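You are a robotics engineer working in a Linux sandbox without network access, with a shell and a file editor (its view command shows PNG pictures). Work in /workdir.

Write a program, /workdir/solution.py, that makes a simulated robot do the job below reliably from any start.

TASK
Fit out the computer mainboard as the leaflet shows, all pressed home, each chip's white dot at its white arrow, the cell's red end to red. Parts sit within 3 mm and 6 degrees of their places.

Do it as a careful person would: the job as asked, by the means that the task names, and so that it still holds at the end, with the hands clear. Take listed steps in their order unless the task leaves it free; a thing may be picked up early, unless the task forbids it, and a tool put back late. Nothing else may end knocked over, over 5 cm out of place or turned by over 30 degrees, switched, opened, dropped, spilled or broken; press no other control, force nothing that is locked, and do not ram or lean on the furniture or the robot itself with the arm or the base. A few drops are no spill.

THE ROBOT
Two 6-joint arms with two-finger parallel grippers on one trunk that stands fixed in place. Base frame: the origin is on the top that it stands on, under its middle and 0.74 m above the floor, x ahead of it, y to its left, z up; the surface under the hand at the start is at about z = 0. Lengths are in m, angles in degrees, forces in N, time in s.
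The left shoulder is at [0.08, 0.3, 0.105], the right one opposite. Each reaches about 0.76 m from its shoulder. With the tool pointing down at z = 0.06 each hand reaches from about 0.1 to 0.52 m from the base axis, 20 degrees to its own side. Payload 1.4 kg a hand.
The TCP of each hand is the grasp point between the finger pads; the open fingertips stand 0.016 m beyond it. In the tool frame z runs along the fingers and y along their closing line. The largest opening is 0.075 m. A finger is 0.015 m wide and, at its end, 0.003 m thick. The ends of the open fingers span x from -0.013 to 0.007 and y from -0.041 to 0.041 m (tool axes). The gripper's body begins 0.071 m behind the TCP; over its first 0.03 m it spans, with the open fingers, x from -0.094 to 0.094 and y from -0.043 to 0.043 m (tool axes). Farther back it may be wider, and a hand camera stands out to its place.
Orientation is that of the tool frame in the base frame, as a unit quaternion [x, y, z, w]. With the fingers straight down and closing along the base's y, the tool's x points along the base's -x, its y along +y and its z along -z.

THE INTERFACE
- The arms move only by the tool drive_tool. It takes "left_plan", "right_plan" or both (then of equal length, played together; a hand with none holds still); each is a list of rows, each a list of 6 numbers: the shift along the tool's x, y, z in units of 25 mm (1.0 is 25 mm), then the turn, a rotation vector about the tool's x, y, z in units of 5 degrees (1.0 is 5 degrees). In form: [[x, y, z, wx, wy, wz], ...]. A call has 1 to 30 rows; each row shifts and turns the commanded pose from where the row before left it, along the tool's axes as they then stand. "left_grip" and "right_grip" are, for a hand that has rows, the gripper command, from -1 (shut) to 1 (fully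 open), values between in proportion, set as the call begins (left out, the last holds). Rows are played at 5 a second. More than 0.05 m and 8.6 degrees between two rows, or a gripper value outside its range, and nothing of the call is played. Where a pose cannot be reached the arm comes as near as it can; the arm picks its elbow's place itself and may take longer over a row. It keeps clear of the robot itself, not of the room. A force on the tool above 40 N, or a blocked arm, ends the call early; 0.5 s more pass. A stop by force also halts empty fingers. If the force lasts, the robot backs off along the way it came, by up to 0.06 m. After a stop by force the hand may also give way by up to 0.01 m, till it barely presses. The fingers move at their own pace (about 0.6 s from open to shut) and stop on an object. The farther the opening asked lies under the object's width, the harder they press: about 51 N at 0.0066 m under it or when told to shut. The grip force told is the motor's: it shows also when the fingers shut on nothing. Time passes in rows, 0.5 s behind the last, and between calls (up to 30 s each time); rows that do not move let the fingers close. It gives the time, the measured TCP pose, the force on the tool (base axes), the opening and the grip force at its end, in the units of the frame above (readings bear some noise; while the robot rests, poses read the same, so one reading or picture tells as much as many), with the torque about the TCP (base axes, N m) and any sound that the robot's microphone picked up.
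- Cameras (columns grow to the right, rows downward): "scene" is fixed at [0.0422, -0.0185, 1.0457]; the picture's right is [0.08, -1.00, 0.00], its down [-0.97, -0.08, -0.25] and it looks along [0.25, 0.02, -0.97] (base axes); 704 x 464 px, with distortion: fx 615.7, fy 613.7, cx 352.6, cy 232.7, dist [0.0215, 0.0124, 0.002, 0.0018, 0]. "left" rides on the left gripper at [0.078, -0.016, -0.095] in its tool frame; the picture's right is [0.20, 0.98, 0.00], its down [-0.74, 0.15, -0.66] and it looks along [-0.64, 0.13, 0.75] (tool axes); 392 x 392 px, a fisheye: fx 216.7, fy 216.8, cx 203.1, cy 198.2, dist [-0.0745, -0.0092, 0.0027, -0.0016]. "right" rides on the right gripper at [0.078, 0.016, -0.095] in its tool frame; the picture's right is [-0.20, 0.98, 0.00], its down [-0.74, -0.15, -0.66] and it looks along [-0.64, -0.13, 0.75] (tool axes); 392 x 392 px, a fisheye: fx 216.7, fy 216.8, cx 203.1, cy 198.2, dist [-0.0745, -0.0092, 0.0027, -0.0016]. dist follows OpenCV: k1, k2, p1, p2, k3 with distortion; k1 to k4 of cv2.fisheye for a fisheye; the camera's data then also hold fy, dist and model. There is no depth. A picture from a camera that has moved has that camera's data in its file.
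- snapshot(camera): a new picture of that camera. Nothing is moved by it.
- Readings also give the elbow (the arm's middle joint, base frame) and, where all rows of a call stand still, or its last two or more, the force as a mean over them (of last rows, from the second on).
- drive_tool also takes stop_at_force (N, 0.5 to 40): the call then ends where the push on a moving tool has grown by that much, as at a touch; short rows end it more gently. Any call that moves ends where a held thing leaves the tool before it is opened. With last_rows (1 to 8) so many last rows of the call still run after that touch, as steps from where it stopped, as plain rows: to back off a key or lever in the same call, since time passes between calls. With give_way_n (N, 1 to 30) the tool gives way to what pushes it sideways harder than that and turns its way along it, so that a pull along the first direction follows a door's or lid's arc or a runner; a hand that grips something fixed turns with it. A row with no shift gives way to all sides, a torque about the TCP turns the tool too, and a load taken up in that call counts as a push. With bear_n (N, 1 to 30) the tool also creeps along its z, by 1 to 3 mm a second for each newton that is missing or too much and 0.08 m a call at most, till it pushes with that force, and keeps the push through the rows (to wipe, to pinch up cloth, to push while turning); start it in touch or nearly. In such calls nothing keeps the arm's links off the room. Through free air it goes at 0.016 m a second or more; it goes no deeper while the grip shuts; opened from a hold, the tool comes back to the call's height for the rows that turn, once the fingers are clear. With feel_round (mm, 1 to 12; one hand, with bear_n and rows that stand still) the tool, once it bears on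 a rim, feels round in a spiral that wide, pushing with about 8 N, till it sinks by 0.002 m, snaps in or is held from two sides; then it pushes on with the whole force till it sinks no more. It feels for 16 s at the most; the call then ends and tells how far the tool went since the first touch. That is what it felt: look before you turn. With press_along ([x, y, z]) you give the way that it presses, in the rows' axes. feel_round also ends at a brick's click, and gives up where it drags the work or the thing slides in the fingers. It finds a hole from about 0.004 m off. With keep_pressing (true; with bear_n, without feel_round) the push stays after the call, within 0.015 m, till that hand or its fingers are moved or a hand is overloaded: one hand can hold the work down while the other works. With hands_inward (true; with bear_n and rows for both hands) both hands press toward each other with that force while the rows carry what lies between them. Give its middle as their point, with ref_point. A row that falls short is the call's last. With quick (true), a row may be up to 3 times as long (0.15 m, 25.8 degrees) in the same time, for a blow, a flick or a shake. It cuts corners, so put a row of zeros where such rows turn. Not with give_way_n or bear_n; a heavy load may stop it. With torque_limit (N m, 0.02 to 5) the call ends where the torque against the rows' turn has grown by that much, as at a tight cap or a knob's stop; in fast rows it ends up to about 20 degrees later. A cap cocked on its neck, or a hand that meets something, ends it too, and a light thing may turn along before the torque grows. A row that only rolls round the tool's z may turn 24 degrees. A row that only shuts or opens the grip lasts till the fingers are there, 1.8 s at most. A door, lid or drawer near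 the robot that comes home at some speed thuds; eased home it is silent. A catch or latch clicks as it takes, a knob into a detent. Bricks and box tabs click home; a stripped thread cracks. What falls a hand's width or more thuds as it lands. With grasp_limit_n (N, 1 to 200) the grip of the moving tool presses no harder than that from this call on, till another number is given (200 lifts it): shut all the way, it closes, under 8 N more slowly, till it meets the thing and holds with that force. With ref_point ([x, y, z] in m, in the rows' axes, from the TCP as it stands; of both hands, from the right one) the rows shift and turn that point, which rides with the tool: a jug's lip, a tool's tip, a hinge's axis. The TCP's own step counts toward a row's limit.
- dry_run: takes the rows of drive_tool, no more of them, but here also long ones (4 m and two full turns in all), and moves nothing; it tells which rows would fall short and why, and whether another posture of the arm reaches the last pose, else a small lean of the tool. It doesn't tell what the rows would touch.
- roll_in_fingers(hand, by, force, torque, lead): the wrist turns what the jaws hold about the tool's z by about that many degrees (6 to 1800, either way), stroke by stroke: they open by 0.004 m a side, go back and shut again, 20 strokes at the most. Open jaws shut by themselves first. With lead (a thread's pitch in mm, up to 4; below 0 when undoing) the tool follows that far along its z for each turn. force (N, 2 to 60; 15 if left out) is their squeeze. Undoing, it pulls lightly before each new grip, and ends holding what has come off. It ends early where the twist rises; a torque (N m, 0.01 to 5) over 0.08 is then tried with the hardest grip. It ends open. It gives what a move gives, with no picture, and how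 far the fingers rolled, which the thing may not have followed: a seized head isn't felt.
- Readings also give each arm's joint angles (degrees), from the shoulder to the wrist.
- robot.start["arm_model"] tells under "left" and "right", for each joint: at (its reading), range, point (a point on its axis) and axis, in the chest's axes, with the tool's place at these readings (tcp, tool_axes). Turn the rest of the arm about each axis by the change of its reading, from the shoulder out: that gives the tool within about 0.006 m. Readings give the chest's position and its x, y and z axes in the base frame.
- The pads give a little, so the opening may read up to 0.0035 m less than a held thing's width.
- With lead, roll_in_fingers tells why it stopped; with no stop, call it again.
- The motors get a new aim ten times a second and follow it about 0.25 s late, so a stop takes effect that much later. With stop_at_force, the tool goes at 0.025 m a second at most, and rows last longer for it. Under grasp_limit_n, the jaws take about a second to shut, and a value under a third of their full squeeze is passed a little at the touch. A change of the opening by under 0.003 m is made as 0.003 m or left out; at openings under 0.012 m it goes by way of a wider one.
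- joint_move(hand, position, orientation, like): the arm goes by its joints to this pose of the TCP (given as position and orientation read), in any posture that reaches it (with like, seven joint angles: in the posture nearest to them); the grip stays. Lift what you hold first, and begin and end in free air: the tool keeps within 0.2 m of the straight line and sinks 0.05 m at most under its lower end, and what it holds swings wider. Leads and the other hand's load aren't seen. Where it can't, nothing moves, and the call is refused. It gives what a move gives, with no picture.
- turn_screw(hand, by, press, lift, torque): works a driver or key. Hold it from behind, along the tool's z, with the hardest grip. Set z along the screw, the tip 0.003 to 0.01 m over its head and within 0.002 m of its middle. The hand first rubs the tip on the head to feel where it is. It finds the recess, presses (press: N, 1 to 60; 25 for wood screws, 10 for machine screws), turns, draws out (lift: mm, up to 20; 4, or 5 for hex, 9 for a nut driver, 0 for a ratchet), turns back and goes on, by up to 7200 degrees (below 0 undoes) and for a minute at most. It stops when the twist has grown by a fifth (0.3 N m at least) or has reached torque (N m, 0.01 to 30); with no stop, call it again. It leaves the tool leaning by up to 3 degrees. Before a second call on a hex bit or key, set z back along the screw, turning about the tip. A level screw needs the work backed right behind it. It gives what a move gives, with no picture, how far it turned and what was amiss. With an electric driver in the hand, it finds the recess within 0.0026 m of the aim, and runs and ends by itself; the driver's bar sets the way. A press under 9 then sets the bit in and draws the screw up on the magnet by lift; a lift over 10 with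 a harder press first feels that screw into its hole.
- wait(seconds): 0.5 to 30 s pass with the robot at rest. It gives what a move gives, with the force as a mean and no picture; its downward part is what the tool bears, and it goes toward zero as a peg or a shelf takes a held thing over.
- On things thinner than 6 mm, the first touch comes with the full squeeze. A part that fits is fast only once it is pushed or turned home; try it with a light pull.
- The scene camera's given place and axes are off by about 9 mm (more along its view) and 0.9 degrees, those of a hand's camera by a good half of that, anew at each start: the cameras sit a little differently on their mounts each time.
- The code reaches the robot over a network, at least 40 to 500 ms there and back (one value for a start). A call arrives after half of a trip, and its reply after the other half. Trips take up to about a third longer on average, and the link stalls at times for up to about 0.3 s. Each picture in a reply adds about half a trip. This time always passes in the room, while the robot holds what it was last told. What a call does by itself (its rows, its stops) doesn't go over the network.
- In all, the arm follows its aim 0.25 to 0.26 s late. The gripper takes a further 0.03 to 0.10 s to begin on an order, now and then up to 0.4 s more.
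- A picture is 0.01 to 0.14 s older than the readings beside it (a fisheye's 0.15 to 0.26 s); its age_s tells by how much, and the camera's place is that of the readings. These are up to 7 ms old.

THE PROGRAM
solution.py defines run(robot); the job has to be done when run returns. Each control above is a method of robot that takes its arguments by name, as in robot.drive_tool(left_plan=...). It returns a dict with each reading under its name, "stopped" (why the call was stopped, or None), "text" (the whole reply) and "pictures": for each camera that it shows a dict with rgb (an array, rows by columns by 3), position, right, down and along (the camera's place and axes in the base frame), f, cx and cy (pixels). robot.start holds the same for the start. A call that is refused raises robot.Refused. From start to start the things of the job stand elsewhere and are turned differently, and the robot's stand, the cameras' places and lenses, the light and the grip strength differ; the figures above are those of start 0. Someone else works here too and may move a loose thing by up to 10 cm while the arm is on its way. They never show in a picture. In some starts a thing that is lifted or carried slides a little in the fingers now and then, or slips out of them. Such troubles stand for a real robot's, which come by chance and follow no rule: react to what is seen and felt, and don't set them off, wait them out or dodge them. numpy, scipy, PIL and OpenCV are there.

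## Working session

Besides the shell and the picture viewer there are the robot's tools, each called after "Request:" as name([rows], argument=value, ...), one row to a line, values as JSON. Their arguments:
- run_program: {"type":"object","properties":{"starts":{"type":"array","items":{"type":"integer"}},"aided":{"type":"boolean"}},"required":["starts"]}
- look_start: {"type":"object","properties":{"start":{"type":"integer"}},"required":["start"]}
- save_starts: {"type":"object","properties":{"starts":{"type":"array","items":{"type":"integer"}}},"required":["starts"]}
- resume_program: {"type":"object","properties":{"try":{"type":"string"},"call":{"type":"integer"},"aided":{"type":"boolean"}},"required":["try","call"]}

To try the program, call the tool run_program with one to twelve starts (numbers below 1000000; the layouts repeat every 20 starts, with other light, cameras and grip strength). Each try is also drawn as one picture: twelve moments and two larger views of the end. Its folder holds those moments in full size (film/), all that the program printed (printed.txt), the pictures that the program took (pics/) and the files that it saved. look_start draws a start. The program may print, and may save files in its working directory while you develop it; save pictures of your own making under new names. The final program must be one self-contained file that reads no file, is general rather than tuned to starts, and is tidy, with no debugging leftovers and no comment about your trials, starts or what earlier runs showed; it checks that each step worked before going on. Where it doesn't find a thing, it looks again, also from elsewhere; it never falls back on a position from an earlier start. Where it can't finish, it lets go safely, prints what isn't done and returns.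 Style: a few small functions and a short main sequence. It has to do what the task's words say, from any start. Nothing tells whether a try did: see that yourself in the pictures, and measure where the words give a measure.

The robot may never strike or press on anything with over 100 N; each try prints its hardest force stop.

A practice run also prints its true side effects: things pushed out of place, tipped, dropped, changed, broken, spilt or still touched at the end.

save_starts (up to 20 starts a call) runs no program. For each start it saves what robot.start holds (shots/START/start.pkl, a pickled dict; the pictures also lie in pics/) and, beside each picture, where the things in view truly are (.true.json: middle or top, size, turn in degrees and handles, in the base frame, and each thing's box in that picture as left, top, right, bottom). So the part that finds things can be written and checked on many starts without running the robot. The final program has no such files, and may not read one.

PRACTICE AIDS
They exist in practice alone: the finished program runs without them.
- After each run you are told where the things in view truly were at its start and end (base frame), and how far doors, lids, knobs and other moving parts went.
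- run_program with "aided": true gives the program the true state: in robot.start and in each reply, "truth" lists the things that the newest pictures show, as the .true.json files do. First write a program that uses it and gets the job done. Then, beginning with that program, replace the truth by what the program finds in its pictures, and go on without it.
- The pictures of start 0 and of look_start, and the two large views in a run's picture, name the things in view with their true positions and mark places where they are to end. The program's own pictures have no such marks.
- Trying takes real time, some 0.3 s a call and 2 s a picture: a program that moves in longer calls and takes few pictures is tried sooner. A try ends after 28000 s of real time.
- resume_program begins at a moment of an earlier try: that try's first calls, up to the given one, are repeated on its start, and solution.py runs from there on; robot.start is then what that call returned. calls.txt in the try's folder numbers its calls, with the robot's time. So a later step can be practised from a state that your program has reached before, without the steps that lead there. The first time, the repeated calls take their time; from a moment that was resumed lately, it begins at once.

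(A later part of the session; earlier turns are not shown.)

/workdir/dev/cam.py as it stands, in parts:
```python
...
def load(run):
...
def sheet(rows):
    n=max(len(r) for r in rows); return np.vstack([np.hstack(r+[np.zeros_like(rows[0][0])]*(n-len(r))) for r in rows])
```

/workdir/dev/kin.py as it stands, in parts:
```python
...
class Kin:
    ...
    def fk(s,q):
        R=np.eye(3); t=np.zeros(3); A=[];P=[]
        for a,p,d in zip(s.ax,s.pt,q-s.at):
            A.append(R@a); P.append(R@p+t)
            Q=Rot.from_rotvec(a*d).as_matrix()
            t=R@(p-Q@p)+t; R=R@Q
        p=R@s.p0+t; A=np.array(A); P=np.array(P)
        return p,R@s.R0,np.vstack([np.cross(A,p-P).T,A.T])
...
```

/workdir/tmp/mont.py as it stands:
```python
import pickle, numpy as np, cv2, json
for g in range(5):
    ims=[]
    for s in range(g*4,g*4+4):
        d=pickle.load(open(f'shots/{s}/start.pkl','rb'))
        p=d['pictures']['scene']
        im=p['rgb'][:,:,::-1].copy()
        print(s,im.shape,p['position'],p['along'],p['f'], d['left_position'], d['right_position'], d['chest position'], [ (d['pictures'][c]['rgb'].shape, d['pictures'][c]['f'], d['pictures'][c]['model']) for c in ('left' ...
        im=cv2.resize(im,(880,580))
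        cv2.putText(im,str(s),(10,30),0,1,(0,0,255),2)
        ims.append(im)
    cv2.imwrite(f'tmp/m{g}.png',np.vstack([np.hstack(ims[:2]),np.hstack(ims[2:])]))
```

```bash
cd /workdir/dev; cat fitboard.py fitmat2.py fitmat3.py ex3.py mont.py
```

```text
import sys; sys.path.insert(0,'dev')
from cam import *; from track import *
import copy
GREEN=(40,105,60);BLACK=(42,42,45);WHITE=(205,205,205);CREAM=(175,170,150);MAT=(120,148,175);RED=(160,45,40);TAN=(175,150,105);TEAL=(25,110,100);WOOD=(170,135,85)
p0=dict(zb=27,hs=4.5,xa=49.5,xb=0,xc=-49.5,sw=10.2,l52=27.3,l37=20,l19=10.8,sw19=8.2,y1=110.5,y2=30.5,y3=118,y4=56.5,y5=-4.5,y6=-29.5,y7=110.5,y8=30.5,
 ar0=1.2,ar1=6.8,arw=5.5,mx0=0.5,mdx=22.2,mw=4.3,my0=-48,my1=-146,mh=7,dx0=42.5,dx1=68,dy0=-100,dy1=-143,dh=6,tx=89,ty=157,tw=3,tz=34,px=84.5,py=153,
 rx0=46,rx1=62,ry0=-82.5,ry1=-84.5,rh=14,matx=150,maty=365,matz=14,ct=27.3)
def model(p):
    g=type('P',(),p); S=[]
    S.append((boxv(-g.tx+g.tw,g.tx-g.tw,-g.ty+g.tw,g.ty-g.tw,15,g.zb-1.7),CREAM,0))
    S.append((boxv(-g.px,g.px,-g.py,g.py,g.zb-1.6,g.zb),GREEN,0))
    for x,y,l,w in [(g.xa,g.y1,g.l52,g.sw),(g.xa,g.y2,g.l52,g.sw),(g.xb,g.y3,g.l37,g.sw),(g.xb,g.y4,g.l37,g.sw),(g.xb,g.y5,g.l37,g.sw),(g.xa,g.y6,g.l19,g.sw19),(g.xc,g.y7,g.l52,g.sw),(g.xc,g.y8,g.l52,g.sw)]:
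        S.append((boxv(x-w,x+w,y-l,y+l,g.zb,g.zb+g.hs),BLACK,2))
        S.append(([(x+a,y+l+b,g.zb+z) for a,b in ((0,g.ar0),(g.arw,g.ar1),(-g.arw,g.ar1)) for z in (0,.02)],WHITE,1.5))
    for i in range(4): S.append((boxv(g.mx0-i*g.mdx-g.mw,g.mx0-i*g.mdx+g.mw,g.my1,g.my0,g.zb,g.zb+g.mh),WHITE,2))
    S.append((boxv(g.dx0,g.dx1,g.dy1,g.dy0,g.zb,g.zb+g.dh),BLACK,2))
    S.append((boxv(g.rx0,g.rx1,g.ry1,g.ry0,g.zb,g.zb+g.rh),RED,1.5))
    for s in (-1,1):
        S.append((boxv(s*(g.tx-g.tw),s*g.tx,-g.ty,g.ty,g.matz,g.tz),CREAM,3)); S.append((boxv(-g.tx,g.tx,s*(g.ty-g.tw),s*g.ty,g.matz,g.tz),CREAM,3))
        S.append((boxv(s*g.tx,s*(g.tx+11),-20,20,14,26),WOOD,0)); S.append((boxv(-20,20,s*g.ty,s*(g.ty+11),14,26),WOOD,0))
    S.append((boxv(-g.matx,g.matx,-g.maty,g.maty,0,g.matz),MAT,0))
    return S
def refit(V,model,p,free,priors=(),iters=8,move_cams=True,reaches=(4,3,3,2,2,2,2,2,2,2,2,2),**kw):
    for it in range(iters):
        solids=[Solid(*s) for s in model(p)]; P,E,K=points(solids); dP=[]
        for k in free:
            q=dict(p); q[k]+=0.01; ss=[copy.copy(s) for s in solids]
            for s,m in zip(ss,model(q)): s.v=np.array(m[0],float)
            dP.append((points(ss)[0]-P)/0.01)
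        dP=np.array(dP); H=np.eye(len(free)+1)*0.05; b=np.zeros(len(free)+1); keep=[]; res=[]
        for v in V:
            idx,uv,n,dc,k=edges(solids,v,**kw)
            if len(idx)<5: continue
            d,s=measure(v['img'],uv,n,dc,reaches[it]); Q=(P[idx]-v['t'])@v['R']
            G=np.stack([((proj(Q+e*0.01)-uv)*n).sum(1)/0.01 for e in np.eye(3)],1)@v['R'].T
            Jp=np.c_[np.einsum('kni,ni->nk',dP[:,idx],G),-np.sign(dc.sum(1))]; Jc=np.c_[-np.cross(P[idx]-v['t'],G),-G]
            d=d-Jp[:,-1]*p.get('bloom',0)
            w=np.clip(s/12,0,1)**2/(1+(d/(0.2*reaches[it]))**2)**2
            res.append(np.c_[abs(d),k,s])
            if move_cams:
                A=np.linalg.inv(Jc.T@(Jc*w[:,None])+np.diag([1e2]*3+[1e-2]*3)); Cc=Jc.T@(Jp*w[:,None]); bc=Jc.T@(w*d)
                H+=Jp.T@(Jp*w[:,None])-Cc.T@A@Cc; b+=Jp.T@(w*d)-Cc.T@A@bc; keep.append((v,A,Cc,bc))
            else: H+=Jp.T@(Jp*w[:,None]); b+=Jp.T@(w*d)
        x=np.linalg.solve(H,b)
        for k,dx in zip(list(free)+['bloom'],x): p[k]=p.get(k,0)+dx
        for v,A,Cc,bc in keep:
            c=A@(bc-Cc@x); v['R']=Rot.from_rotvec(c[:3]).as_matrix()@v['R']; v['t']=v['t']+c[3:]
        res=np.vstack(res)
    print('median',np.median(res[:,0]).round(3),len(res)); sd=np.sqrt(np.diag(np.linalg.inv(H)))*0.3
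    print(', '.join('%s=%.2f%s'%(k,p[k],'?' if e>0.1 else '') for k,e in zip(list(free)+['bloom'],sd)))
    return p
def overlay(v,solids,sc=3,**kw):
    idx,uv,n,dc,k=edges(solids,v,**kw); d,s=measure(v['img'],uv,n,dc,2)
    im=cv2.resize(v['rgb'][...,::-1],None,fx=sc,fy=sc,interpolation=cv2.INTER_CUBIC)
    for a,e,q in zip(uv,d,s): cv2.circle(im,tuple(int(z) for z in ((a+0.5)*sc-0.5).round()),1,(0,255,255) if abs(e)<0.6 and q>4 else (0,0,255),-1)
    return im
if __name__=='__main__':
    B=pickle.load(open('tmp/BA2.pkl','rb'))
    for v in B: v['img']=v['rgb'].astype(np.float32); v['t']=v['t']+[1.7,1.5,-1]
    p=dict(p0)
    free=[k for k in p if k not in ('zb','tx','ty','matx','maty','ct')]
    refit(B,model,p,free,iters=10)
    pickle.dump((B,p),open('tmp/BA3.pkl','wb'))
    S=[Solid(*s) for s in model(p)]
    cv2.imwrite('tmp/a.png',np.hstack([overlay(B[0],S,2.4),overlay([v for v in B if v['side']=='right'][8],S,2.4)]))
import sys; sys.path.insert(0,'dev')
from fitboard import *
import io,contextlib
V,p=pickle.load(open('tmp/V2.pkl','rb'))
def model2(p,matstep=0):
    g=type('P',(),p); q=dict(p); q['tz']=p['zb']+p['th']; S=model(q)
    S[-1]=(S[-1][0],MAT,matstep); S.append((boxv(-900,900,-900,900,-9,0),TEAL,0))
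    for i,j,l,c in [(0,0,g.c52,(100,60,130)),(-1,1,g.c52,(230,230,230)),(-2,1,g.c19,(165,170,170)),(-1,0,g.c37,(105,105,115)),(0,1,g.c37,(105,105,115)),(1,0,g.c37,BLACK),(1,1,g.c52,BLACK),(-2,0,g.c52,BLACK)]:
        x,y=g.cx+i*g.cdx,g.cy+j*g.cdy; w=g.cw19 if l<12 else g.cw
        S.append((boxv(x-w,x+w,y-l,y+l,g.cz-g.ch,g.cz),c,2)); S.append((boxv(x-w+.3,x+w-.3,y-l+.3,y+l-.3,14,g.cz-g.ch),c,0))
        yd=y+(l-g.dot)*(-1 if (i,j)==(-2,0) else 1)
        S.append(([(x+g.dr*np.cos(a),yd+g.dr*np.sin(a),g.cz+z) for a in np.arange(8)*np.pi/4 for z in (0,.03)],(240,240,240),1))
    return S
if __name__=='__main__':
    p.update(th=6.3,zb=28,dot=5,dr=2.3)
    W=[v for v in V if v['side']=='left']
    S=[Solid(*s) for s in model2(p)]
    for v in W:
        v['R'],v['t']=v['R0'],v['t0']; coarse(v,S,np.r_[[0.035]*3,[5]*3]); v['q']=fine(v,S)
    print(np.round([v['q'][0] for v in W],2))
    refit([v for v in W if v['q'][0]>0.45],model2,p,['zb','cw','c52','c37','c19','cw19','dot','dr','cx','cy','cdx','cdy'],iters=8)
    pickle.dump((V,p),open('tmp/V3.pkl','wb'))
    ims=[]
    for v in (W[1],W[2],W[4]):
        im=ortho(v,14,-170,170,150,400,0.4)[0][...,::-1].copy()
        for y in range(150,400,10): cv2.putText(im,str(y),(int((400-y)/.4)-10,12+y%20),0,.35,(0,255,255),1); cv2.line(im,(int((400-y)/.4),25),(int((400-y)/.4),60),(0,255,255))
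        for x in range(-170,170,10): cv2.putText(im,str(x),(0,int((170-x)/.4)+4),0,.35,(0,255,255),1); cv2.line(im,(30,int((170-x)/.4)),(75,int((170-x)/.4)),(0,255,255))
        ims.append(im)
    cv2.imwrite('tmp/a.png',np.hstack(ims))
import sys; sys.path.insert(0,'dev')
from fitmat2 import *
V,p=pickle.load(open('tmp/V3.pkl','rb'))
p.update(zb=27,xa=48,xb=0,xc=-48,y1=108,y2=30,y3=116,y4=56,y5=-4,y6=-30,y7=108,y8=30,mx0=0,mdx=22,my0=-47.2,my1=-142.7,matx=150,maty=370,cx=30,cdx=70,cy=232,cdy=88,dx0=40.8,dx1=67.3,dy0=-98.1,dy1=-140.5,ry0=-82,ry1=-84)
def model3(p):
    S=model2(p,4); g=type('P',(),p)
    S.append((boxv(g.kx0,g.kx1,g.ky0,g.ky1,14,g.kz),(200,130,160),1.5)); S.append((boxv(g.kx2,g.kx0,g.ky0,g.ky2,14,g.kz),(200,130,160),1.5))
    return S
if __name__=='__main__':
    S=[Solid(*s) for s in model2(p,4)]
    for v in V:
        v['R'],v['t']=v['R0'],v['t0']; coarse(v,S,np.r_[[0.035]*3,[5]*3]); v['q']=fine(v,S)
    print(np.round([v['q'][0] for v in V if v['side']=='right'],2))
    pickle.dump((V,p),open('tmp/V4.pkl','wb'))
    B=[v for v in V if v['q'][0]>0.55]
    rows=[]
    for P,h in (((114,-235,27),22),((119,-320,24),24),((-3,-255,24),52),((-81,-255,24),52),((70,-315,16),24),((-40,232,24),26)):
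        rows.append([zoom(v,P,h,n=300,gamma=0.65) for v in best_views(B,P,6,20)])
    cv2.imwrite('tmp/a.png',sheet(rows))
def run(robot):
    L=Arm(robot,'left'); Rr=Arm(robot,'right')
    def go(A,x,y,z,yaw,pitch=0,roll=0,grip=None):
        if A.move([x,y,z],down(yaw,pitch,roll),grip=grip,hold=3): A.snap()
    try:
        L.move([0.3,0.35,0.15],down(0))
        for a in [(0.3,-0.2,0.075,90),(0.34,-0.3,0.08,90),(0.3,-0.1,0.09,90),
                  (0.41,-0.07,0.075,90),(0.41,-0.02,0.07,90),(0.39,0.03,0.07,90),(0.35,0.06,0.07,90),(0.31,0.08,0.07,90),(0.31,0.02,0.07,90),(0.31,-0.04,0.07,90),(0.36,-0.02,0.10,90),(0.36,-0.02,0.07,135),(0.33,0.03,0.07,135),(0.36,0.01,0.07,45),(0.38,-0.04,0.07,45),(0.33,-0.07,0.07,0),(0.38,-0.07,0.07,0),(0.43,-0.07,0.07,0),(0.39,-0.02,0.07,0),(0.36,-0.01,0.07,0),(0.33,0.03,0.07,0),(0.38,-0.06,0.065,0,-25),(0.32,-0.03,0.065,0,-25),(0.42,-0.04,0.06,0,-30),(0.36,-0.1,0.08,-45),(0.40,-0.1,0.07,-70),(0.36,-0.04,0.075,20)]:
            go(Rr,*a)
        go(Rr,0.36,-0.04,0.075,90)
        p=np.array([0.36,-0.04,0.075])
        for ax in range(3):
            for d in [1,1,1,1,1,1,-1,-1,-1,-1,-1,-1]:
                p[ax]+=d*0.001
                Rr.move(p.copy(),down(90),hold=1); Rr.snap()
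        for g in (0.5,0,-0.5,-1):
            Rr.move([0.40,-0.16,0.07],down(0),grip=g,hold=5); Rr.snap()
        Rr.move([0.30,-0.16,0.10],down(80,-30),grip=1)
        Rr.move([0.30,-0.10,0.10],down(90,-45),grip=1)
        for yaw,g in ((0,1),(-45,1),(-90,1),(-90,-1),(-135,-1),(-45,-1),(0,-1),(45,-1)):
            L.move([0.30,0.09,0.10],down(yaw),grip=g,hold=4); Rr.snap(); L.snap()
    finally:
        dump()
import sys,cv2,numpy as np,os
out=sys.argv[1]; sc=float(sys.argv[2]); cols=int(sys.argv[3]); fs=sys.argv[4:]
ims=[]
for f in fs:
    im=cv2.imread(f); im=cv2.resize(im,None,fx=sc,fy=sc,interpolation=cv2.INTER_CUBIC)
    cv2.putText(im,os.path.basename(f)[:-4],(5,18),0,0.55,(0,255,255),1); ims.append(im)
h=max(i.shape[0] for i in ims); w=max(i.shape[1] for i in ims)
ims=[cv2.copyMakeBorder(i,0,h-i.shape[0],0,w-i.shape[1],0) for i in ims]
while len(ims)%cols: ims.append(np.zeros_like(ims[0]))
cv2.imwrite(out,np.vstack([np.hstack(ims[i:i+cols]) for i in range(0,len(ims),cols)]))
```

```bash
cd /workdir; python dev/fitmat3.py; python -c "
import pickle
V,p=pickle.load(open('tmp/V4.pkl','rb')); print({k:round(float(v),2) for k,v in p.items()})"; cat shots/0/*scene*.true.json | head -c 5000; ls shots/0 shots/0/*
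```

```text
[0.7  0.49 0.76 0.66 0.68 0.45 0.45 0.64 0.59 0.67 0.75 0.79 0.64 0.61 0.83 0.54 0.58 0.54 0.82 0.95 0.84 0.83 0.74 0.51 0.44 0.41 0.78 0.61 0.72 0.18 0.15 0.61 0.69
 0.65 0.74 0.6  1.   0.74 0.67 0.9  0.91 0.9  0.92 0.86 0.93 0.87 0.76 0.76 0.78 0.76 0.82 0.52 0.63 0.58 0.76 1.   0.85 0.81 0.85 0.59 0.63 0.58 0.83 0.76 0.68 0.79
 0.99 0.69 0.82 0.76 0.79 0.72 1.   0.88 0.78 0.95 0.96 0.9  0.82 0.87 0.89 0.93 0.82 0.74 0.83 0.68 0.67 0.68 0.7  0.68 0.74 0.7  0.67 0.8  0.84 0.73 0.71 0.78 0.81
 0.8  0.82 0.8  0.8  0.72 0.79 0.79 0.77 0.81 0.71 0.66 0.65]
{'zb': 27.0, 'hs': 4.13, 'xa': 48.0, 'xb': 0.0, 'xc': -48.0, 'sw': 10.58, 'l52': 27.72, 'l37': 20.03, 'l19': 11.08, 'sw19': 8.59, 'y1': 108.0, 'y2': 30.0, 'y3': 116.0, 'y4': 56.0, 'y5': -4.0, 'y6': -30.0, 'y7': 108.0, 'y8': 30.0, 'ar0': 1.16, 'ar1': 5.7, 'arw': 5.38, 'mx0': 0.0, 'mdx': 22.0, 'mw': 3.71, 'my0': -47.2, 'my1': -142.7, 'mh': 5.77, 'dx0': 40.8, 'dx1': 67.3, 'dy0': -98.1, 'dy1': -140.5, 'dh': 5.29, 'tx': 89.0, 'ty': 157.0, 'tw': 3.3, 'tz': 30.3, 'px': 84.5, 'py': 153.0, 'rx0': 45.1, 'rx1': 59.06, 'ry0': -82.0, 'ry1': -84.0, 'rh': 12.5, 'matx': 150.0, 'maty': 370.0, 'matz': 14.0, 'ct': 27.3, 'bloom': 0.05, 'cx': 30.0, 'cdx': 70.0, 'cy': 232.0, 'cdy': 88.0, 'cz': 28.0, 'cw': 6.99, 'c52': 26.15, 'c37': 18.54, 'c19': 9.31, 'cw19': 5.47, 'ch': 4.0, 'pz': 20.0, 'th': 6.3, 'dot': 4.97, 'dr': 1.74}
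shots/0/start.pkl

shots/0:
pics
start.pkl

shots/0/pics:
000_left.json
000_left.png
000_left.true.json
000_right.json
000_right.png
000_right.true.json
000_scene.json
000_scene.png
000_scene.true.jsoncat: 'shots/0/*scene*.true.json': No such file or directory
```

View /workdir/start0/pics/000_scene.png

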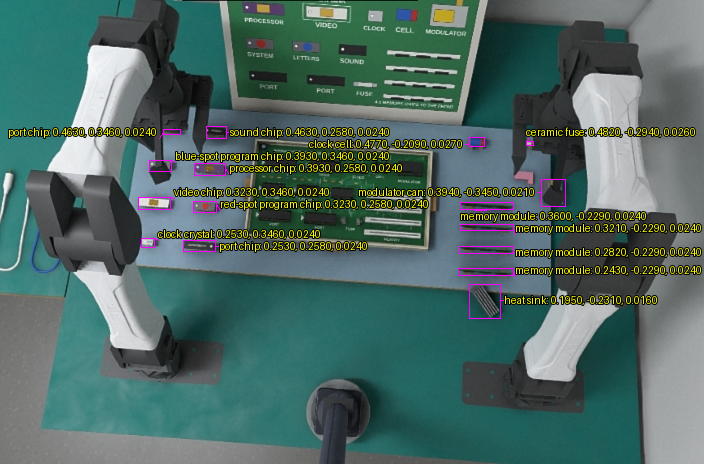

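View /workdir/tmp/a.png

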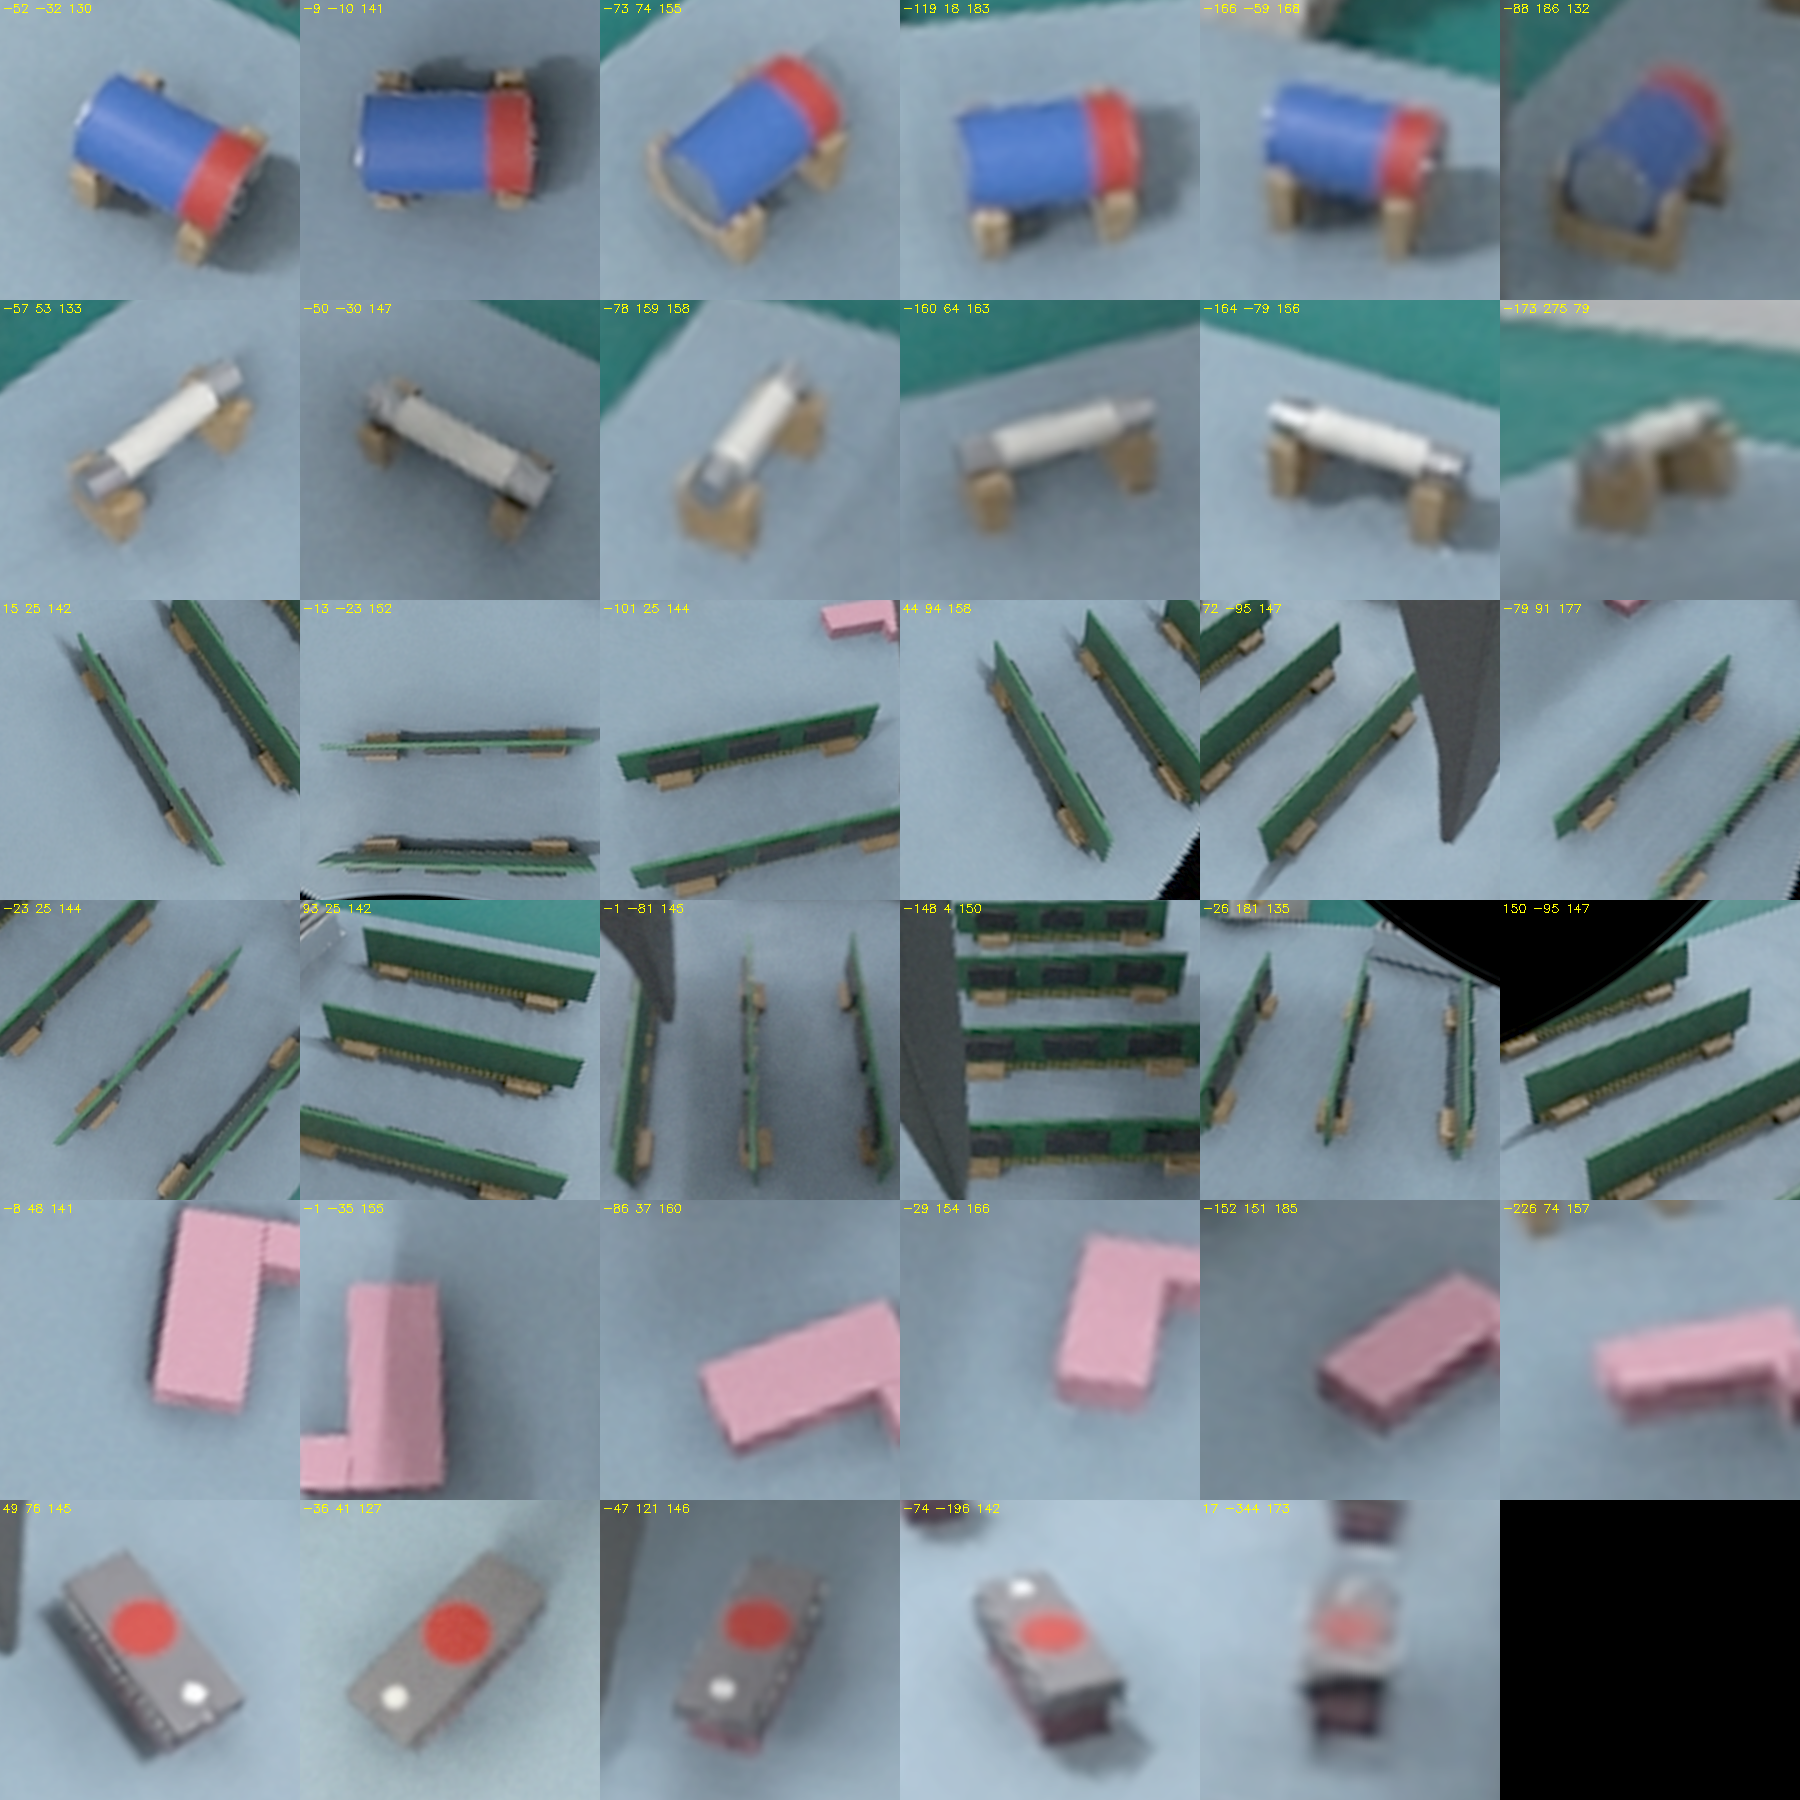

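```bash
cd /workdir; python -c "
import json
for t in json.load(open('shots/0/pics/000_scene.true.json')): print(t)
" | cut -c1-330
```

```text
time_s
things
```

```bash
cd /workdir; python -c "
import json
for t in json.load(open('shots/0/pics/000_scene.true.json'))['things']: print(t)
" | cut -c1-330; cat runs/005_start14/printed.txt | tail -5; ls runs/005_start14
```

```text
{'name': 'processor chip', 'centre': [0.393, 0.258, 0.024], 'size': [0.052, 0.016, 0.008], 'yaw': -90.0, 'tilt': 0, 'foot_top_z': [0.02, 0.028], 'box': [194, 163, 225, 175]}
{'name': 'video chip', 'centre': [0.323, 0.346, 0.024], 'size': [0.052, 0.016, 0.008], 'yaw': -90.0, 'tilt': 0, 'foot_top_z': [0.02, 0.028], 'box': [138, 197, 170, 209]}
{'name': 'clock crystal', 'centre': [0.253, 0.346, 0.024], 'size': [0.019, 0.012, 0.008], 'yaw': -90.0, 'tilt': 0, 'foot_top_z': [0.02, 0.028], 'box': [141, 238, 154, 247]}
{'name': 'red-spot program chip', 'centre': [0.323, 0.258, 0.024], 'size': [0.037, 0.016, 0.008], 'yaw': -90.0, 'tilt': 0, 'foot_top_z': [0.02, 0.028], 'box': [193, 201, 216, 212]}
{'name': 'blue-spot program chip', 'centre': [0.393, 0.346, 0.024], 'size': [0.037, 0.016, 0.008], 'yaw': -90.0, 'tilt': 0, 'foot_top_z': [0.02, 0.028], 'box': [149, 160, 171, 171]}
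{'name': 'sound chip', 'centre': [0.463, 0.258, 0.024], 'size': [0.037, 0.016, 0.008], 'yaw': -90.0, 'tilt': 0, 'foot_top_z': [0.02, 0.028], 'box': [206, 126, 226, 138]}
{'name': 'port chip', 'centre': [0.463, 0.346, 0.024], 'size': [0.052, 0.016, 0.008], 'yaw': -90.0, 'tilt': 0, 'foot_top_z': [0.02, 0.028], 'box': [163, 129, 180, 134]}
{'name': 'port chip', 'centre': [0.253, 0.258, 0.024], 'size': [0.052, 0.016, 0.008], 'yaw': 90.0, 'tilt': 0, 'foot_top_z': [0.02, 0.028], 'box': [183, 240, 215, 251]}
{'name': 'clock cell', 'centre': [0.477, -0.209, 0.027], 'size': [0.025, 0.014, 0.014], 'yaw': -90.0, 'tilt': 6, 'foot_top_z': [0.019, 0.035], 'box': [469, 137, 484, 146]}
{'name': 'ceramic fuse', 'centre': [0.482, -0.294, 0.026], 'size': [0.032, 0.006, 0.006], 'yaw': -90.0, 'tilt': 11, 'foot_top_z': [0.022, 0.03], 'box': [526, 141, 533, 145]}
{'name': 'modulator can', 'centre': [0.394, -0.345, 0.021], 'size': [0.044, 0.036, 0.024], 'yaw': -175.0, 'tilt': 21, 'foot_top_z': [0.003, 0.039], 'box': [541, 179, 565, 206]}
{'name': 'memory module', 'centre': [0.243, -0.229, 0.024], 'size': [0.089, 0.004, 0.021], 'yaw': -90.0, 'tilt': 3, 'foot_top_z': [0.014, 0.035], 'box': [458, 268, 513, 275]}
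{'name': 'memory module', 'centre': [0.282, -0.229, 0.024], 'size': [0.089, 0.004, 0.021], 'yaw': -90.0, 'tilt': 3, 'foot_top_z': [0.014, 0.035], 'box': [459, 246, 513, 253]}
{'name': 'memory module', 'centre': [0.321, -0.229, 0.024], 'size': [0.089, 0.004, 0.021], 'yaw': -90.0, 'tilt': 3, 'foot_top_z': [0.014, 0.035], 'box': [460, 224, 513, 230]}
{'name': 'memory module', 'centre': [0.36, -0.229, 0.024], 'size': [0.089, 0.004, 0.021], 'yaw': -90.0, 'tilt': 3, 'foot_top_z': [0.014, 0.035], 'box': [460, 202, 513, 209]}
{'name': 'heat sink', 'centre': [0.195, -0.231, 0.016], 'size': [0.057, 0.019, 0.018], 'yaw': -139.0, 'tilt': 15, 'foot_top_z': [0.0, 0.031], 'box': [469, 284, 500, 318]}
skip [0.39 0.03 0.07]
skip [0.35 0.06 0.07]
skip [0.31 0.08 0.07]
calls.txt
film
film.png
log.pkl
pics
printed.txt
solution.py
```

```bash
cd /workdir; cat > dev/kinfit.py <<'EOF'
import sys; sys.path.insert(0,'dev')
from cam import *; from kin import Kin
from scipy.optimize import least_squares
V,p=pickle.load(open('tmp/V4.pkl','rb'))
import collections
G=collections.defaultdict(list)
for v in V: G[v['run'],v['side']].append(v)
for (run,side),vs in G.items():
    st=pickle.load(open('shots/%s/start.pkl'%run.split('start')[1],'rb')); K=Kin(st,side)
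    vs=[v for v in vs if v['q'][0]>0.6 and v['q'][1]>150]
    print(run,side,len(vs))
    if len(vs)<8: continue
    Q=np.array([np.radians(v['r'][side+'_joint angles'])[K.use] for v in vs])
    FK=[K.fk(q) for q in Q]
    TP=[(np.array(v['r'][side+'_position'])*1000-[363,26,0],Rot.from_quat(v['r'][side+'_orientation']).as_matrix()) for v in vs]
    def gravity(q):
        p,R,J=K.fk(q); c=p-R[:,2]*0.1
        Jc=J[:3]+np.cross(J[3:].T,c-p).T
        return Jc.T@[0,0,-1.]
    TQ=np.array([gravity(q) for q in Q])
    def res(x,mode,full=False):
        out=[]
        for v,q,(pp,RR,J),(tp,tR),tq in zip(vs,Q,FK,TP,TQ):
            dq=x[:6].copy()
            if mode>=1: dq+=x[18:24]*tq*3
            if mode>=2: dq+=x[24:30]*(q-Q.mean(0))
            e=J@dq; 
            Rw=Rot.from_rotvec(e[3:]).as_matrix()
            t=tp+e[:3]*1000+Rw@(v['t0']-tp+tR@x[6:9]); R=Rw@v['R0']@Rot.from_rotvec(x[9:12]).as_matrix()
            B=Rot.from_rotvec(x[15:18]).as_matrix(); t=B@t+x[12:15]; R=B@R
            a=v['R0'].T@(tp-v['t0'])
            out.append(np.r_[v['t']+v['R']@a-(t+R@a),Rot.from_matrix(v['R']@R.T).as_rotvec()*57.3])
        out=np.array(out)
        if full: return out
        return np.r_[(out/[.5,.5,.5,.2,.2,.2]).ravel(),x/np.r_[[.04]*6,[4]*3,[.008]*3,[3]*3,[.005]*3,[.03]*6,[.02]*6]]
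    for mode in (0,1,2):
        r=least_squares(res,np.zeros(30),args=(mode,),loss='soft_l1',x_scale=np.r_[[.04]*6,[4]*3,[.008]*3,[3]*3,[.005]*3,[.03]*6,[.02]*6]); o=res(r.x,mode,True)
        print(' mode',mode,'rms',np.sqrt((o**2).mean(0)).round(2),'med',np.median(abs(o),0).round(2))
        print('    dq',np.degrees(r.x[:6]).round(1),'mount',r.x[6:9].round(1),np.degrees(r.x[9:12]).round(1),'base',r.x[12:15].round(1),np.degrees(r.x[15:18]).round(1),np.degrees(r.x[18:24]).round(1),r.x[24:].round(3))
EOF
python dev/kinfit.py
```

```text
003_start0 left 12
 mode 0 rms [0.39 0.75 0.36 0.16 0.18 0.21] med [0.24 0.5  0.22 0.05 0.1  0.19]
    dq [ 0.2  0.3  0.8 -0.7  1.1  0.8] mount [ 2.9  1.7 -7.3] [ 0.2  0.  -0.1] base [ 1.8 -0.9  2. ] [ 0.6 -0.4 -0. ] [0. 0. 0. 0. 0. 0.] [0. 0. 0. 0. 0. 0.]
 mode 1 rms [0.39 0.67 0.34 0.15 0.16 0.21] med [0.24 0.44 0.09 0.08 0.06 0.19]
    dq [ 0.3 -0.3  1.6 -0.7  1.3  0.8] mount [ 2.8  1.7 -6.9] [ 0.2 -0.  -0.2] base [ 2.4 -1.7  2. ] [ 0.5 -0.4 -0. ] [-0.   0.5 -1.  -1.  -0.  -0. ] [0. 0. 0. 0. 0. 0.]
 mode 2 rms [0.4  0.61 0.31 0.16 0.16 0.15] med [0.3  0.38 0.1  0.05 0.06 0.06]
    dq [ 0.3 -0.   0.6 -0.3  1.3  0.9] mount [ 2.9  1.7 -4.9] [ 0.3 -0.1 -0.2] base [ 1.  -0.8  2.4] [ 0.5 -0.4 -0. ] [-0.   0.5 -0.7 -1.2  0.4 -0. ] [-0.009  0.001  0.004  0.001 -0.001 -0.003]
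003_start0 right 9
 mode 0 rms [1.65 1.57 2.52 0.28 0.65 0.15] med [0.37 0.82 0.28 0.14 0.25 0.15]
    dq [-0.3  0.8  0.4  0.2 -0.6  0.4] mount [ 3.2 -0.  -7. ] [-0.3  0.4  0.4] base [ 2.3 -1.1  0.2] [-0.3 -0.5  0.2] [0. 0. 0. 0. 0. 0.] [0. 0. 0. 0. 0. 0.]
 mode 1 rms [1.67 1.5  2.44 0.27 0.69 0.14] med [0.2  0.37 0.34 0.16 0.35 0.14]
    dq [-0.2  0.5 -0.1  0.  -0.4  0.4] mount [ 3.  -0.1 -6.4] [-0.4  0.4  0.4] base [ 1.7 -1.   0.6] [-0.3 -0.3  0.1] [-0.   0.2  1.   0.7 -1.2 -0. ] [0. 0. 0. 0. 0. 0.]
 mode 2 rms [1.13 1.37 2.37 0.25 0.65 0.14] med [0.08 0.32 0.33 0.17 0.33 0.15]
    dq [-0.1 -0.3 -1.6  1.  -0.3  0.5] mount [ 4.   0.  -5.7] [-0.3  0.4  0.4] base [ 1.4 -1.8 -0.5] [-0.2 -0.4  0.2] [-0.   1.6  1.3 -0.   0.1 -0. ] [-0.001 -0.006  0.015  0.003  0.011  0.   ]
004_start14 left 20
 mode 0 rms [0.36 0.64 0.32 0.11 0.23 0.12] med [0.15 0.47 0.23 0.06 0.09 0.08]
    dq [0.3 0.2 0.6 1.2 1.3 1.9] mount [-0.   4.3  6.5] [-0.7  0.4  0. ] base [ 7.1  0.1 -0.2] [ 0.4 -0.3 -0.1] [0. 0. 0. 0. 0. 0.] [0. 0. 0. 0. 0. 0.]
 mode 1 rms [0.36 0.65 0.32 0.11 0.22 0.12] med [0.15 0.5  0.24 0.05 0.07 0.09]
    dq [0.3 0.3 0.7 1.2 1.3 1.9] mount [-0.   4.3  6.7] [-0.7  0.4  0. ] base [ 7.   0.2 -0. ] [ 0.4 -0.3 -0.1] [-0.  -0.1 -0.1  0.3 -0.  -0. ] [0. 0. 0. 0. 0. 0.]
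 mode 2 rms [0.37 0.6  0.31 0.1  0.19 0.13] med [0.11 0.45 0.23 0.03 0.08 0.07]
    dq [0.3 0.1 0.3 1.6 1.3 2. ] mount [-0.1  4.4  7.1] [-0.7  0.4  0. ] base [ 6.6  0.5 -1.3] [ 0.4 -0.3 -0.2] [-0.   0.2 -0.3 -0.1  0.1 -0. ] [-0.003 -0.002  0.002 -0.007  0.007 -0.001]
004_start14 right 10
 mode 0 rms [2.15 1.68 2.84 0.14 0.67 0.19] med [0.44 0.38 0.26 0.05 0.13 0.15]
    dq [ 1.   0.5 -0.9  0.3  2.2  1.5] mount [-3.7  2.1  2. ] [-0.2  0.2  0.1] base [-1.7 -2.7 -0.8] [-0.2 -0.2  0. ] [0. 0. 0. 0. 0. 0.] [0. 0. 0. 0. 0. 0.]
 mode 1 rms [2.1  1.73 2.76 0.14 0.51 0.18] med [0.36 0.24 0.32 0.06 0.13 0.14]
    dq [ 1.   2.  -2.   0.5  2.2  1.4] mount [-3.9  1.8  1.9] [-0.3  0.2  0.2] base [-3.8 -3.  -0.9] [-0.2 -0.1 -0. ] [ 0.  -1.1  0.7 -0.6 -0.7  0.5] [0. 0. 0. 0. 0. 0.]
 mode 2 rms [1.6  1.66 2.21 0.14 0.4  0.19] med [0.22 0.3  0.27 0.06 0.09 0.1 ]
    dq [ 1.   2.1 -2.9  0.1  2.2  1.4] mount [-3.7  1.7 -0.6] [-0.2  0.2  0.2] base [-10.3  -4.3  -0.1] [-0.1 -0.1 -0. ] [ 0.   0.5  0.1  0.1 -0.8  0. ] [-0.022 -0.029  0.009  0.014  0.007 -0.005]
004_start18 left 21
 mode 0 rms [0.48 0.62 0.31 0.11 0.34 0.17] med [0.29 0.53 0.23 0.07 0.11 0.13]
    dq [-0.   0.6 -0.1 -1.9 -0.  -0.7] mount [-2.5 -1.   1.6] [-0.5 -0.3 -0.1] base [-6.5 -0.1  1.3] [ 0.5 -0.8  0.1] [0. 0. 0. 0. 0. 0.] [0. 0. 0. 0. 0. 0.]
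 mode 1 rms [0.48 0.62 0.31 0.11 0.34 0.17] med [0.28 0.55 0.22 0.07 0.11 0.13]
    dq [-0.   0.6 -0.  -1.9 -0.  -0.7] mount [-2.4 -1.   1.8] [-0.5 -0.3 -0.1] base [-6.5 -0.1  1.4] [ 0.5 -0.8  0.1] [ 0.  -0.  -0.1  0.3  0.2 -0.1] [0. 0. 0. 0. 0. 0.]
 mode 2 rms [0.49 0.6  0.31 0.11 0.32 0.16] med [0.23 0.53 0.26 0.08 0.11 0.1 ]
    dq [ 0.   0.2 -0.1 -1.6  0.  -0.7] mount [-2.4 -1.   2.4] [-0.5 -0.3 -0.2] base [-6.1 -0.2  0.2] [ 0.5 -0.8  0.1] [-0.   0.2 -0.2 -0.3 -0.  -0. ] [ 0.001 -0.002 -0.001 -0.011  0.008 -0.001]
004_start18 right 15
 mode 0 rms [3.34 4.99 3.15 0.62 1.76 0.48] med [0.69 1.04 0.69 0.16 0.2  0.15]
    dq [ 0.8  1.5 -0.2  0.2  0.6  0.9] mount [ 5.7 -0.4 -9.9] [-0.8  0.   0.1] base [ 1.2 -5.9 -1.4] [-0.5 -0.2  0.3] [0. 0. 0. 0. 0. 0.] [0. 0. 0. 0. 0. 0.]
 mode 1 rms [3.08 5.28 2.91 0.71 1.46 0.46] med [0.64 1.06 0.67 0.19 0.27 0.14]
    dq [ 0.9  4.2 -1.9 -0.2  0.7  0.7] mount [ 6.1 -0.8 -9.9] [-0.8  0.1  0.2] base [-2.1 -6.7  0.6] [-0.5 -0.1  0.1] [ 0.  -1.9  1.4 -0.3  0.1 -0.4] [0. 0. 0. 0. 0. 0.]
 mode 2 rms [1.55 4.64 2.86 0.81 1.31 0.64] med [1.05 0.7  0.31 0.21 0.26 0.15]
    dq [ 0.8  3.5 -3.7  0.8  0.8  0.8] mount [  6.1  -0.2 -12.8] [-0.6  0.3  0.3] base [-8.6 -8.6 -3.1] [-0.5 -0.3  0. ] [-0.   1.1  0.1 -0.1  1.4 -0.5] [-0.036 -0.022  0.034  0.025  0.016  0.003]
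005_start14 left 3
005_start14 right 26
 mode 0 rms [0.57 0.7  0.33 0.15 0.21 0.12] med [0.37 0.5  0.24 0.09 0.13 0.08]
    dq [ 0.6  0.3  0.7 -1.1  2.2  1. ] mount [-4.8  1.7  0.5] [-0.3  0.3  0.3] base [-1.1  0.1  2.5] [-0.4  0.  -0. ] [0. 0. 0. 0. 0. 0.] [0. 0. 0. 0. 0. 0.]
 mode 1 rms [0.57 0.7  0.3  0.15 0.21 0.12] med [0.38 0.52 0.2  0.09 0.13 0.08]
    dq [ 0.6  0.1  0.5 -1.1  2.2  1. ] mount [-4.8  1.7  0.8] [-0.2  0.3  0.2] base [-1.   0.1  3. ] [-0.3  0.  -0. ] [-0.   0.1  0.3 -0.1  0.5 -0. ] [0. 0. 0. 0. 0. 0.]
 mode 2 rms [0.55 0.69 0.28 0.14 0.21 0.11] med [0.38 0.44 0.19 0.08 0.1  0.07]
    dq [ 0.7  0.1 -0.1 -0.5  2.2  1.1] mount [-4.9  1.4  1.1] [-0.3  0.3  0.2] base [-1.6 -0.8  1.6] [-0.3 -0.  -0. ] [-0.   0.4 -0.1  0.   0.5 -0. ] [-0.005  0.002  0.008  0.003 -0.004 -0.001]
```

```bash
cd /workdir; cat > dev/kinfit2.py <<'EOF'
import sys; sys.path.insert(0,'dev')
from cam import *; from kin import Kin
from scipy.optimize import least_squares
V,p=pickle.load(open('tmp/V4.pkl','rb'))
import collections
G=collections.defaultdict(list)
for v in V: G[v['run'],v['side']].append(v)
for (run,side),vs in G.items():
    st=pickle.load(open('shots/%s/start.pkl'%run.split('start')[1],'rb')); K=Kin(st,side)
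    L=pickle.load(open(f'runs/{run}/log.pkl','rb')); q0=np.radians(st[side+'_joint angles'])[K.use]; play=np.zeros(6); PL={}
    for e in L:
        if e['kind']=='move':
            q=np.radians(e['r'][side+'_joint angles'])[K.use]; play=np.clip(play+(q-q0)/np.radians(0.15),-1,1); q0=q; PL[e['r']['time']]=play
    vs=[v for v in vs if v['q'][0]>0.6 and v['q'][1]>150]
    if len(vs)<12 or (side=='right' and run!='005_start14'): continue
    print(run,side,len(vs))
    Q=np.array([np.radians(v['r'][side+'_joint angles'])[K.use] for v in vs])
    FK=[K.fk(q) for q in Q]
    TP=[(np.array(v['r'][side+'_position'])*1000-[363,26,0],Rot.from_quat(v['r'][side+'_orientation']).as_matrix()) for v in vs]
    TQ=[PL[v['r']['time']] for v in vs]
    def res(x,mode,full=False):
        out=[]
        for v,q,(pp,RR,J),(tp,tR),tq in zip(vs,Q,FK,TP,TQ):
            dq=x[:6].copy()
            if mode>=1: dq+=x[18:24]*tq
            e=J@dq; 
            Rw=Rot.from_rotvec(e[3:]).as_matrix()
            t=tp+e[:3]*1000+Rw@(v['t0']-tp+tR@x[6:9]); R=Rw@v['R0']@Rot.from_rotvec(x[9:12]).as_matrix()
            B=Rot.from_rotvec(x[15:18]).as_matrix(); t=B@t+x[12:15]; R=B@R
            a=v['R0'].T@(tp-v['t0'])
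            out.append(np.r_[v['t']+v['R']@a-(t+R@a),Rot.from_matrix(v['R']@R.T).as_rotvec()*57.3])
        out=np.array(out)
        if full: return out
        return np.r_[(out/[.3,.3,.3,.1,.1,.1]).ravel(),x/np.r_[[.04]*6,[4]*3,[.008]*3,[3]*3,[.005]*3,[.01]*6]]
    for mode in (1,):
        r=least_squares(res,np.zeros(24),args=(mode,),loss='soft_l1',x_scale=np.r_[[.04]*6,[4]*3,[.008]*3,[3]*3,[.005]*3,[.01]*6]); o=res(r.x,mode,True)
        print(' mode',mode,'rms',np.sqrt((o**2).mean(0)).round(2),'med',np.median(abs(o),0).round(2))
        print('    dq',np.degrees(r.x[:6]).round(1),'mount',r.x[6:9].round(1),np.degrees(r.x[9:12]).round(1),'base',r.x[12:15].round(1),np.degrees(r.x[15:18]).round(1),np.degrees(r.x[18:24]).round(2),r.x[24:].round(3))
print(vs[0]['r']['text'])
EOF
python dev/kinfit2.py
```

```text
003_start0 left 12
 mode 1 rms [0.43 0.19 0.29 0.14 0.15 0.08] med [0.22 0.12 0.14 0.07 0.08 0.03]
    dq [ 0.1  0.6  0.2 -0.3  1.   0.7] mount [ 1.8  1.9 -7.4] [ 0.3  0.  -0.1] base [ 1.3 -0.5  1.5] [ 0.6 -0.8 -0. ] [-0.16  0.07  0.05 -0.02  0.03  0.04] []
004_start14 left 20
 mode 1 rms [0.21 0.27 0.35 0.1  0.21 0.06] med [0.13 0.17 0.23 0.07 0.06 0.04]
    dq [0.3 0.1 0.3 1.6 1.2 1.7] mount [-0.3  3.9  5.7] [-0.7  0.4 -0.1] base [ 7.2  0.1 -2.7] [ 0.4 -0.4 -0.1] [-0.11 -0.01  0.01 -0.04  0.03 -0.03] []
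004_start18 left 21
 mode 1 rms [0.3  0.2  0.32 0.11 0.34 0.09] med [0.09 0.15 0.3  0.08 0.08 0.05]
    dq [-0.   0.6 -0.2 -1.8 -0.  -0.8] mount [-2.7 -1.2  0.6] [-0.5 -0.3 -0.1] base [-6.3 -0.1 -0.3] [ 0.5 -0.9  0.1] [-0.12  0.01  0.02 -0.02  0.03  0.  ] []
005_start14 right 26
 mode 1 rms [0.33 0.54 0.36 0.16 0.2  0.08] med [0.22 0.19 0.22 0.07 0.12 0.05]
    dq [ 0.7  0.2  0.5 -0.9  2.2  1. ] mount [-5.2  1.5  0.8] [-0.3  0.3  0.2] base [-1.3 -0.2  1.6] [-0.4  0.1 -0. ] [-0.1  -0.02 -0.01 -0.03  0.04 -0.02] []
time: 5.6
left_position: [0.3019, 0.3486, 0.1503]
left_orientation: [-0.002, 1.0, 0.001, 0.001]
left_ft_force: [1.6, 0.1, 0.8]
left_mean force: [1.43, -0.09, 0.73]
left_moment: [0.05, -0.01, 0.07]
left_opening: 0.075
left_gripper_force: 0.0
left_joint angles: [-9.6, 4.0, 0.0, 94.7, 81.2, 90.1, -9.4]
left_elbow: [0.0981, 0.3059, 0.368]
right_position: [0.2999, -0.2, 0.0758]
right_orientation: [-0.705, 0.709, 0.001, -0.002]
right_ft_force: [0.2, 1.0, 1.3]
right_mean force: [0.03, 0.04, 0.2]
right_moment: [-0.04, 0.02, 0.01]
right_opening: 0.075
right_gripper_force: 0.1
right_joint angles: [31.0, 3.0, 0.0, 112.7, 64.4, 90.0, -58.7]
right_elbow: [0.0891, -0.2821, 0.369]
right joints allow a turn about the tool's z of: [190.0, -50.0]
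chest position: [-0.0, 0.0, 0.1049]
chest axes: [[1.0, 0.0, 0.0], [0.0, 1.0, 0.0], [0.0, 0.0, 1.0]]
```

```bash
cd /workdir; ls runs/005_start14/pics | tail -22 | tr '\n' ' '; python - <<'EOF'
import sys; sys.path.insert(0,'dev')
from cam import *
V=load('005_start14')
print(len(V))
ims=[cv2.resize((255*(v['rgb'][...,::-1]/255.)**0.6).astype(np.uint8),None,fx=1.5,fy=1.5,interpolation=cv2.INTER_CUBIC) for v in (V[-20],V[-18],V[-17],V[-16],V[-14],V[-12])]
cv2.imwrite('tmp/a.png',sheet([ims[:3],ims[3:]]))
L=pickle.load(open('runs/005_start14/log.pkl','rb'))
p=[e for e in L if e['kind']=='snap'][3]['r']['pictures']['right']; print({k:v for k,v in p.items() if k!='rgb'})
EOF
```

```text
165_left.json 165_left.png 167_right.json 167_right.png 168_left.json 168_left.png 171_right.json 171_right.png 172_left.json 172_left.png 174_right.json 174_right.png 175_left.json 175_left.png 177_right.json 177_right.png 179_left.json 179_left.png 181_right.json 181_right.png 182_left.json 182_left.png 81
{'position': array([ 0.394, -0.147,  0.169]), 'right': array([-0.979,  0.205, -0.001]), 'down': array([0.153, 0.736, 0.659]), 'along': array([ 0.136,  0.645, -0.752]), 'f': 216.7, 'cx': 203.1, 'cy': 198.2, 'fy': 216.8, 'dist': array([-0.074, -0.009,  0.003, -0.002]), 'model': 'fisheye', 'age_s': 0.209}
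```

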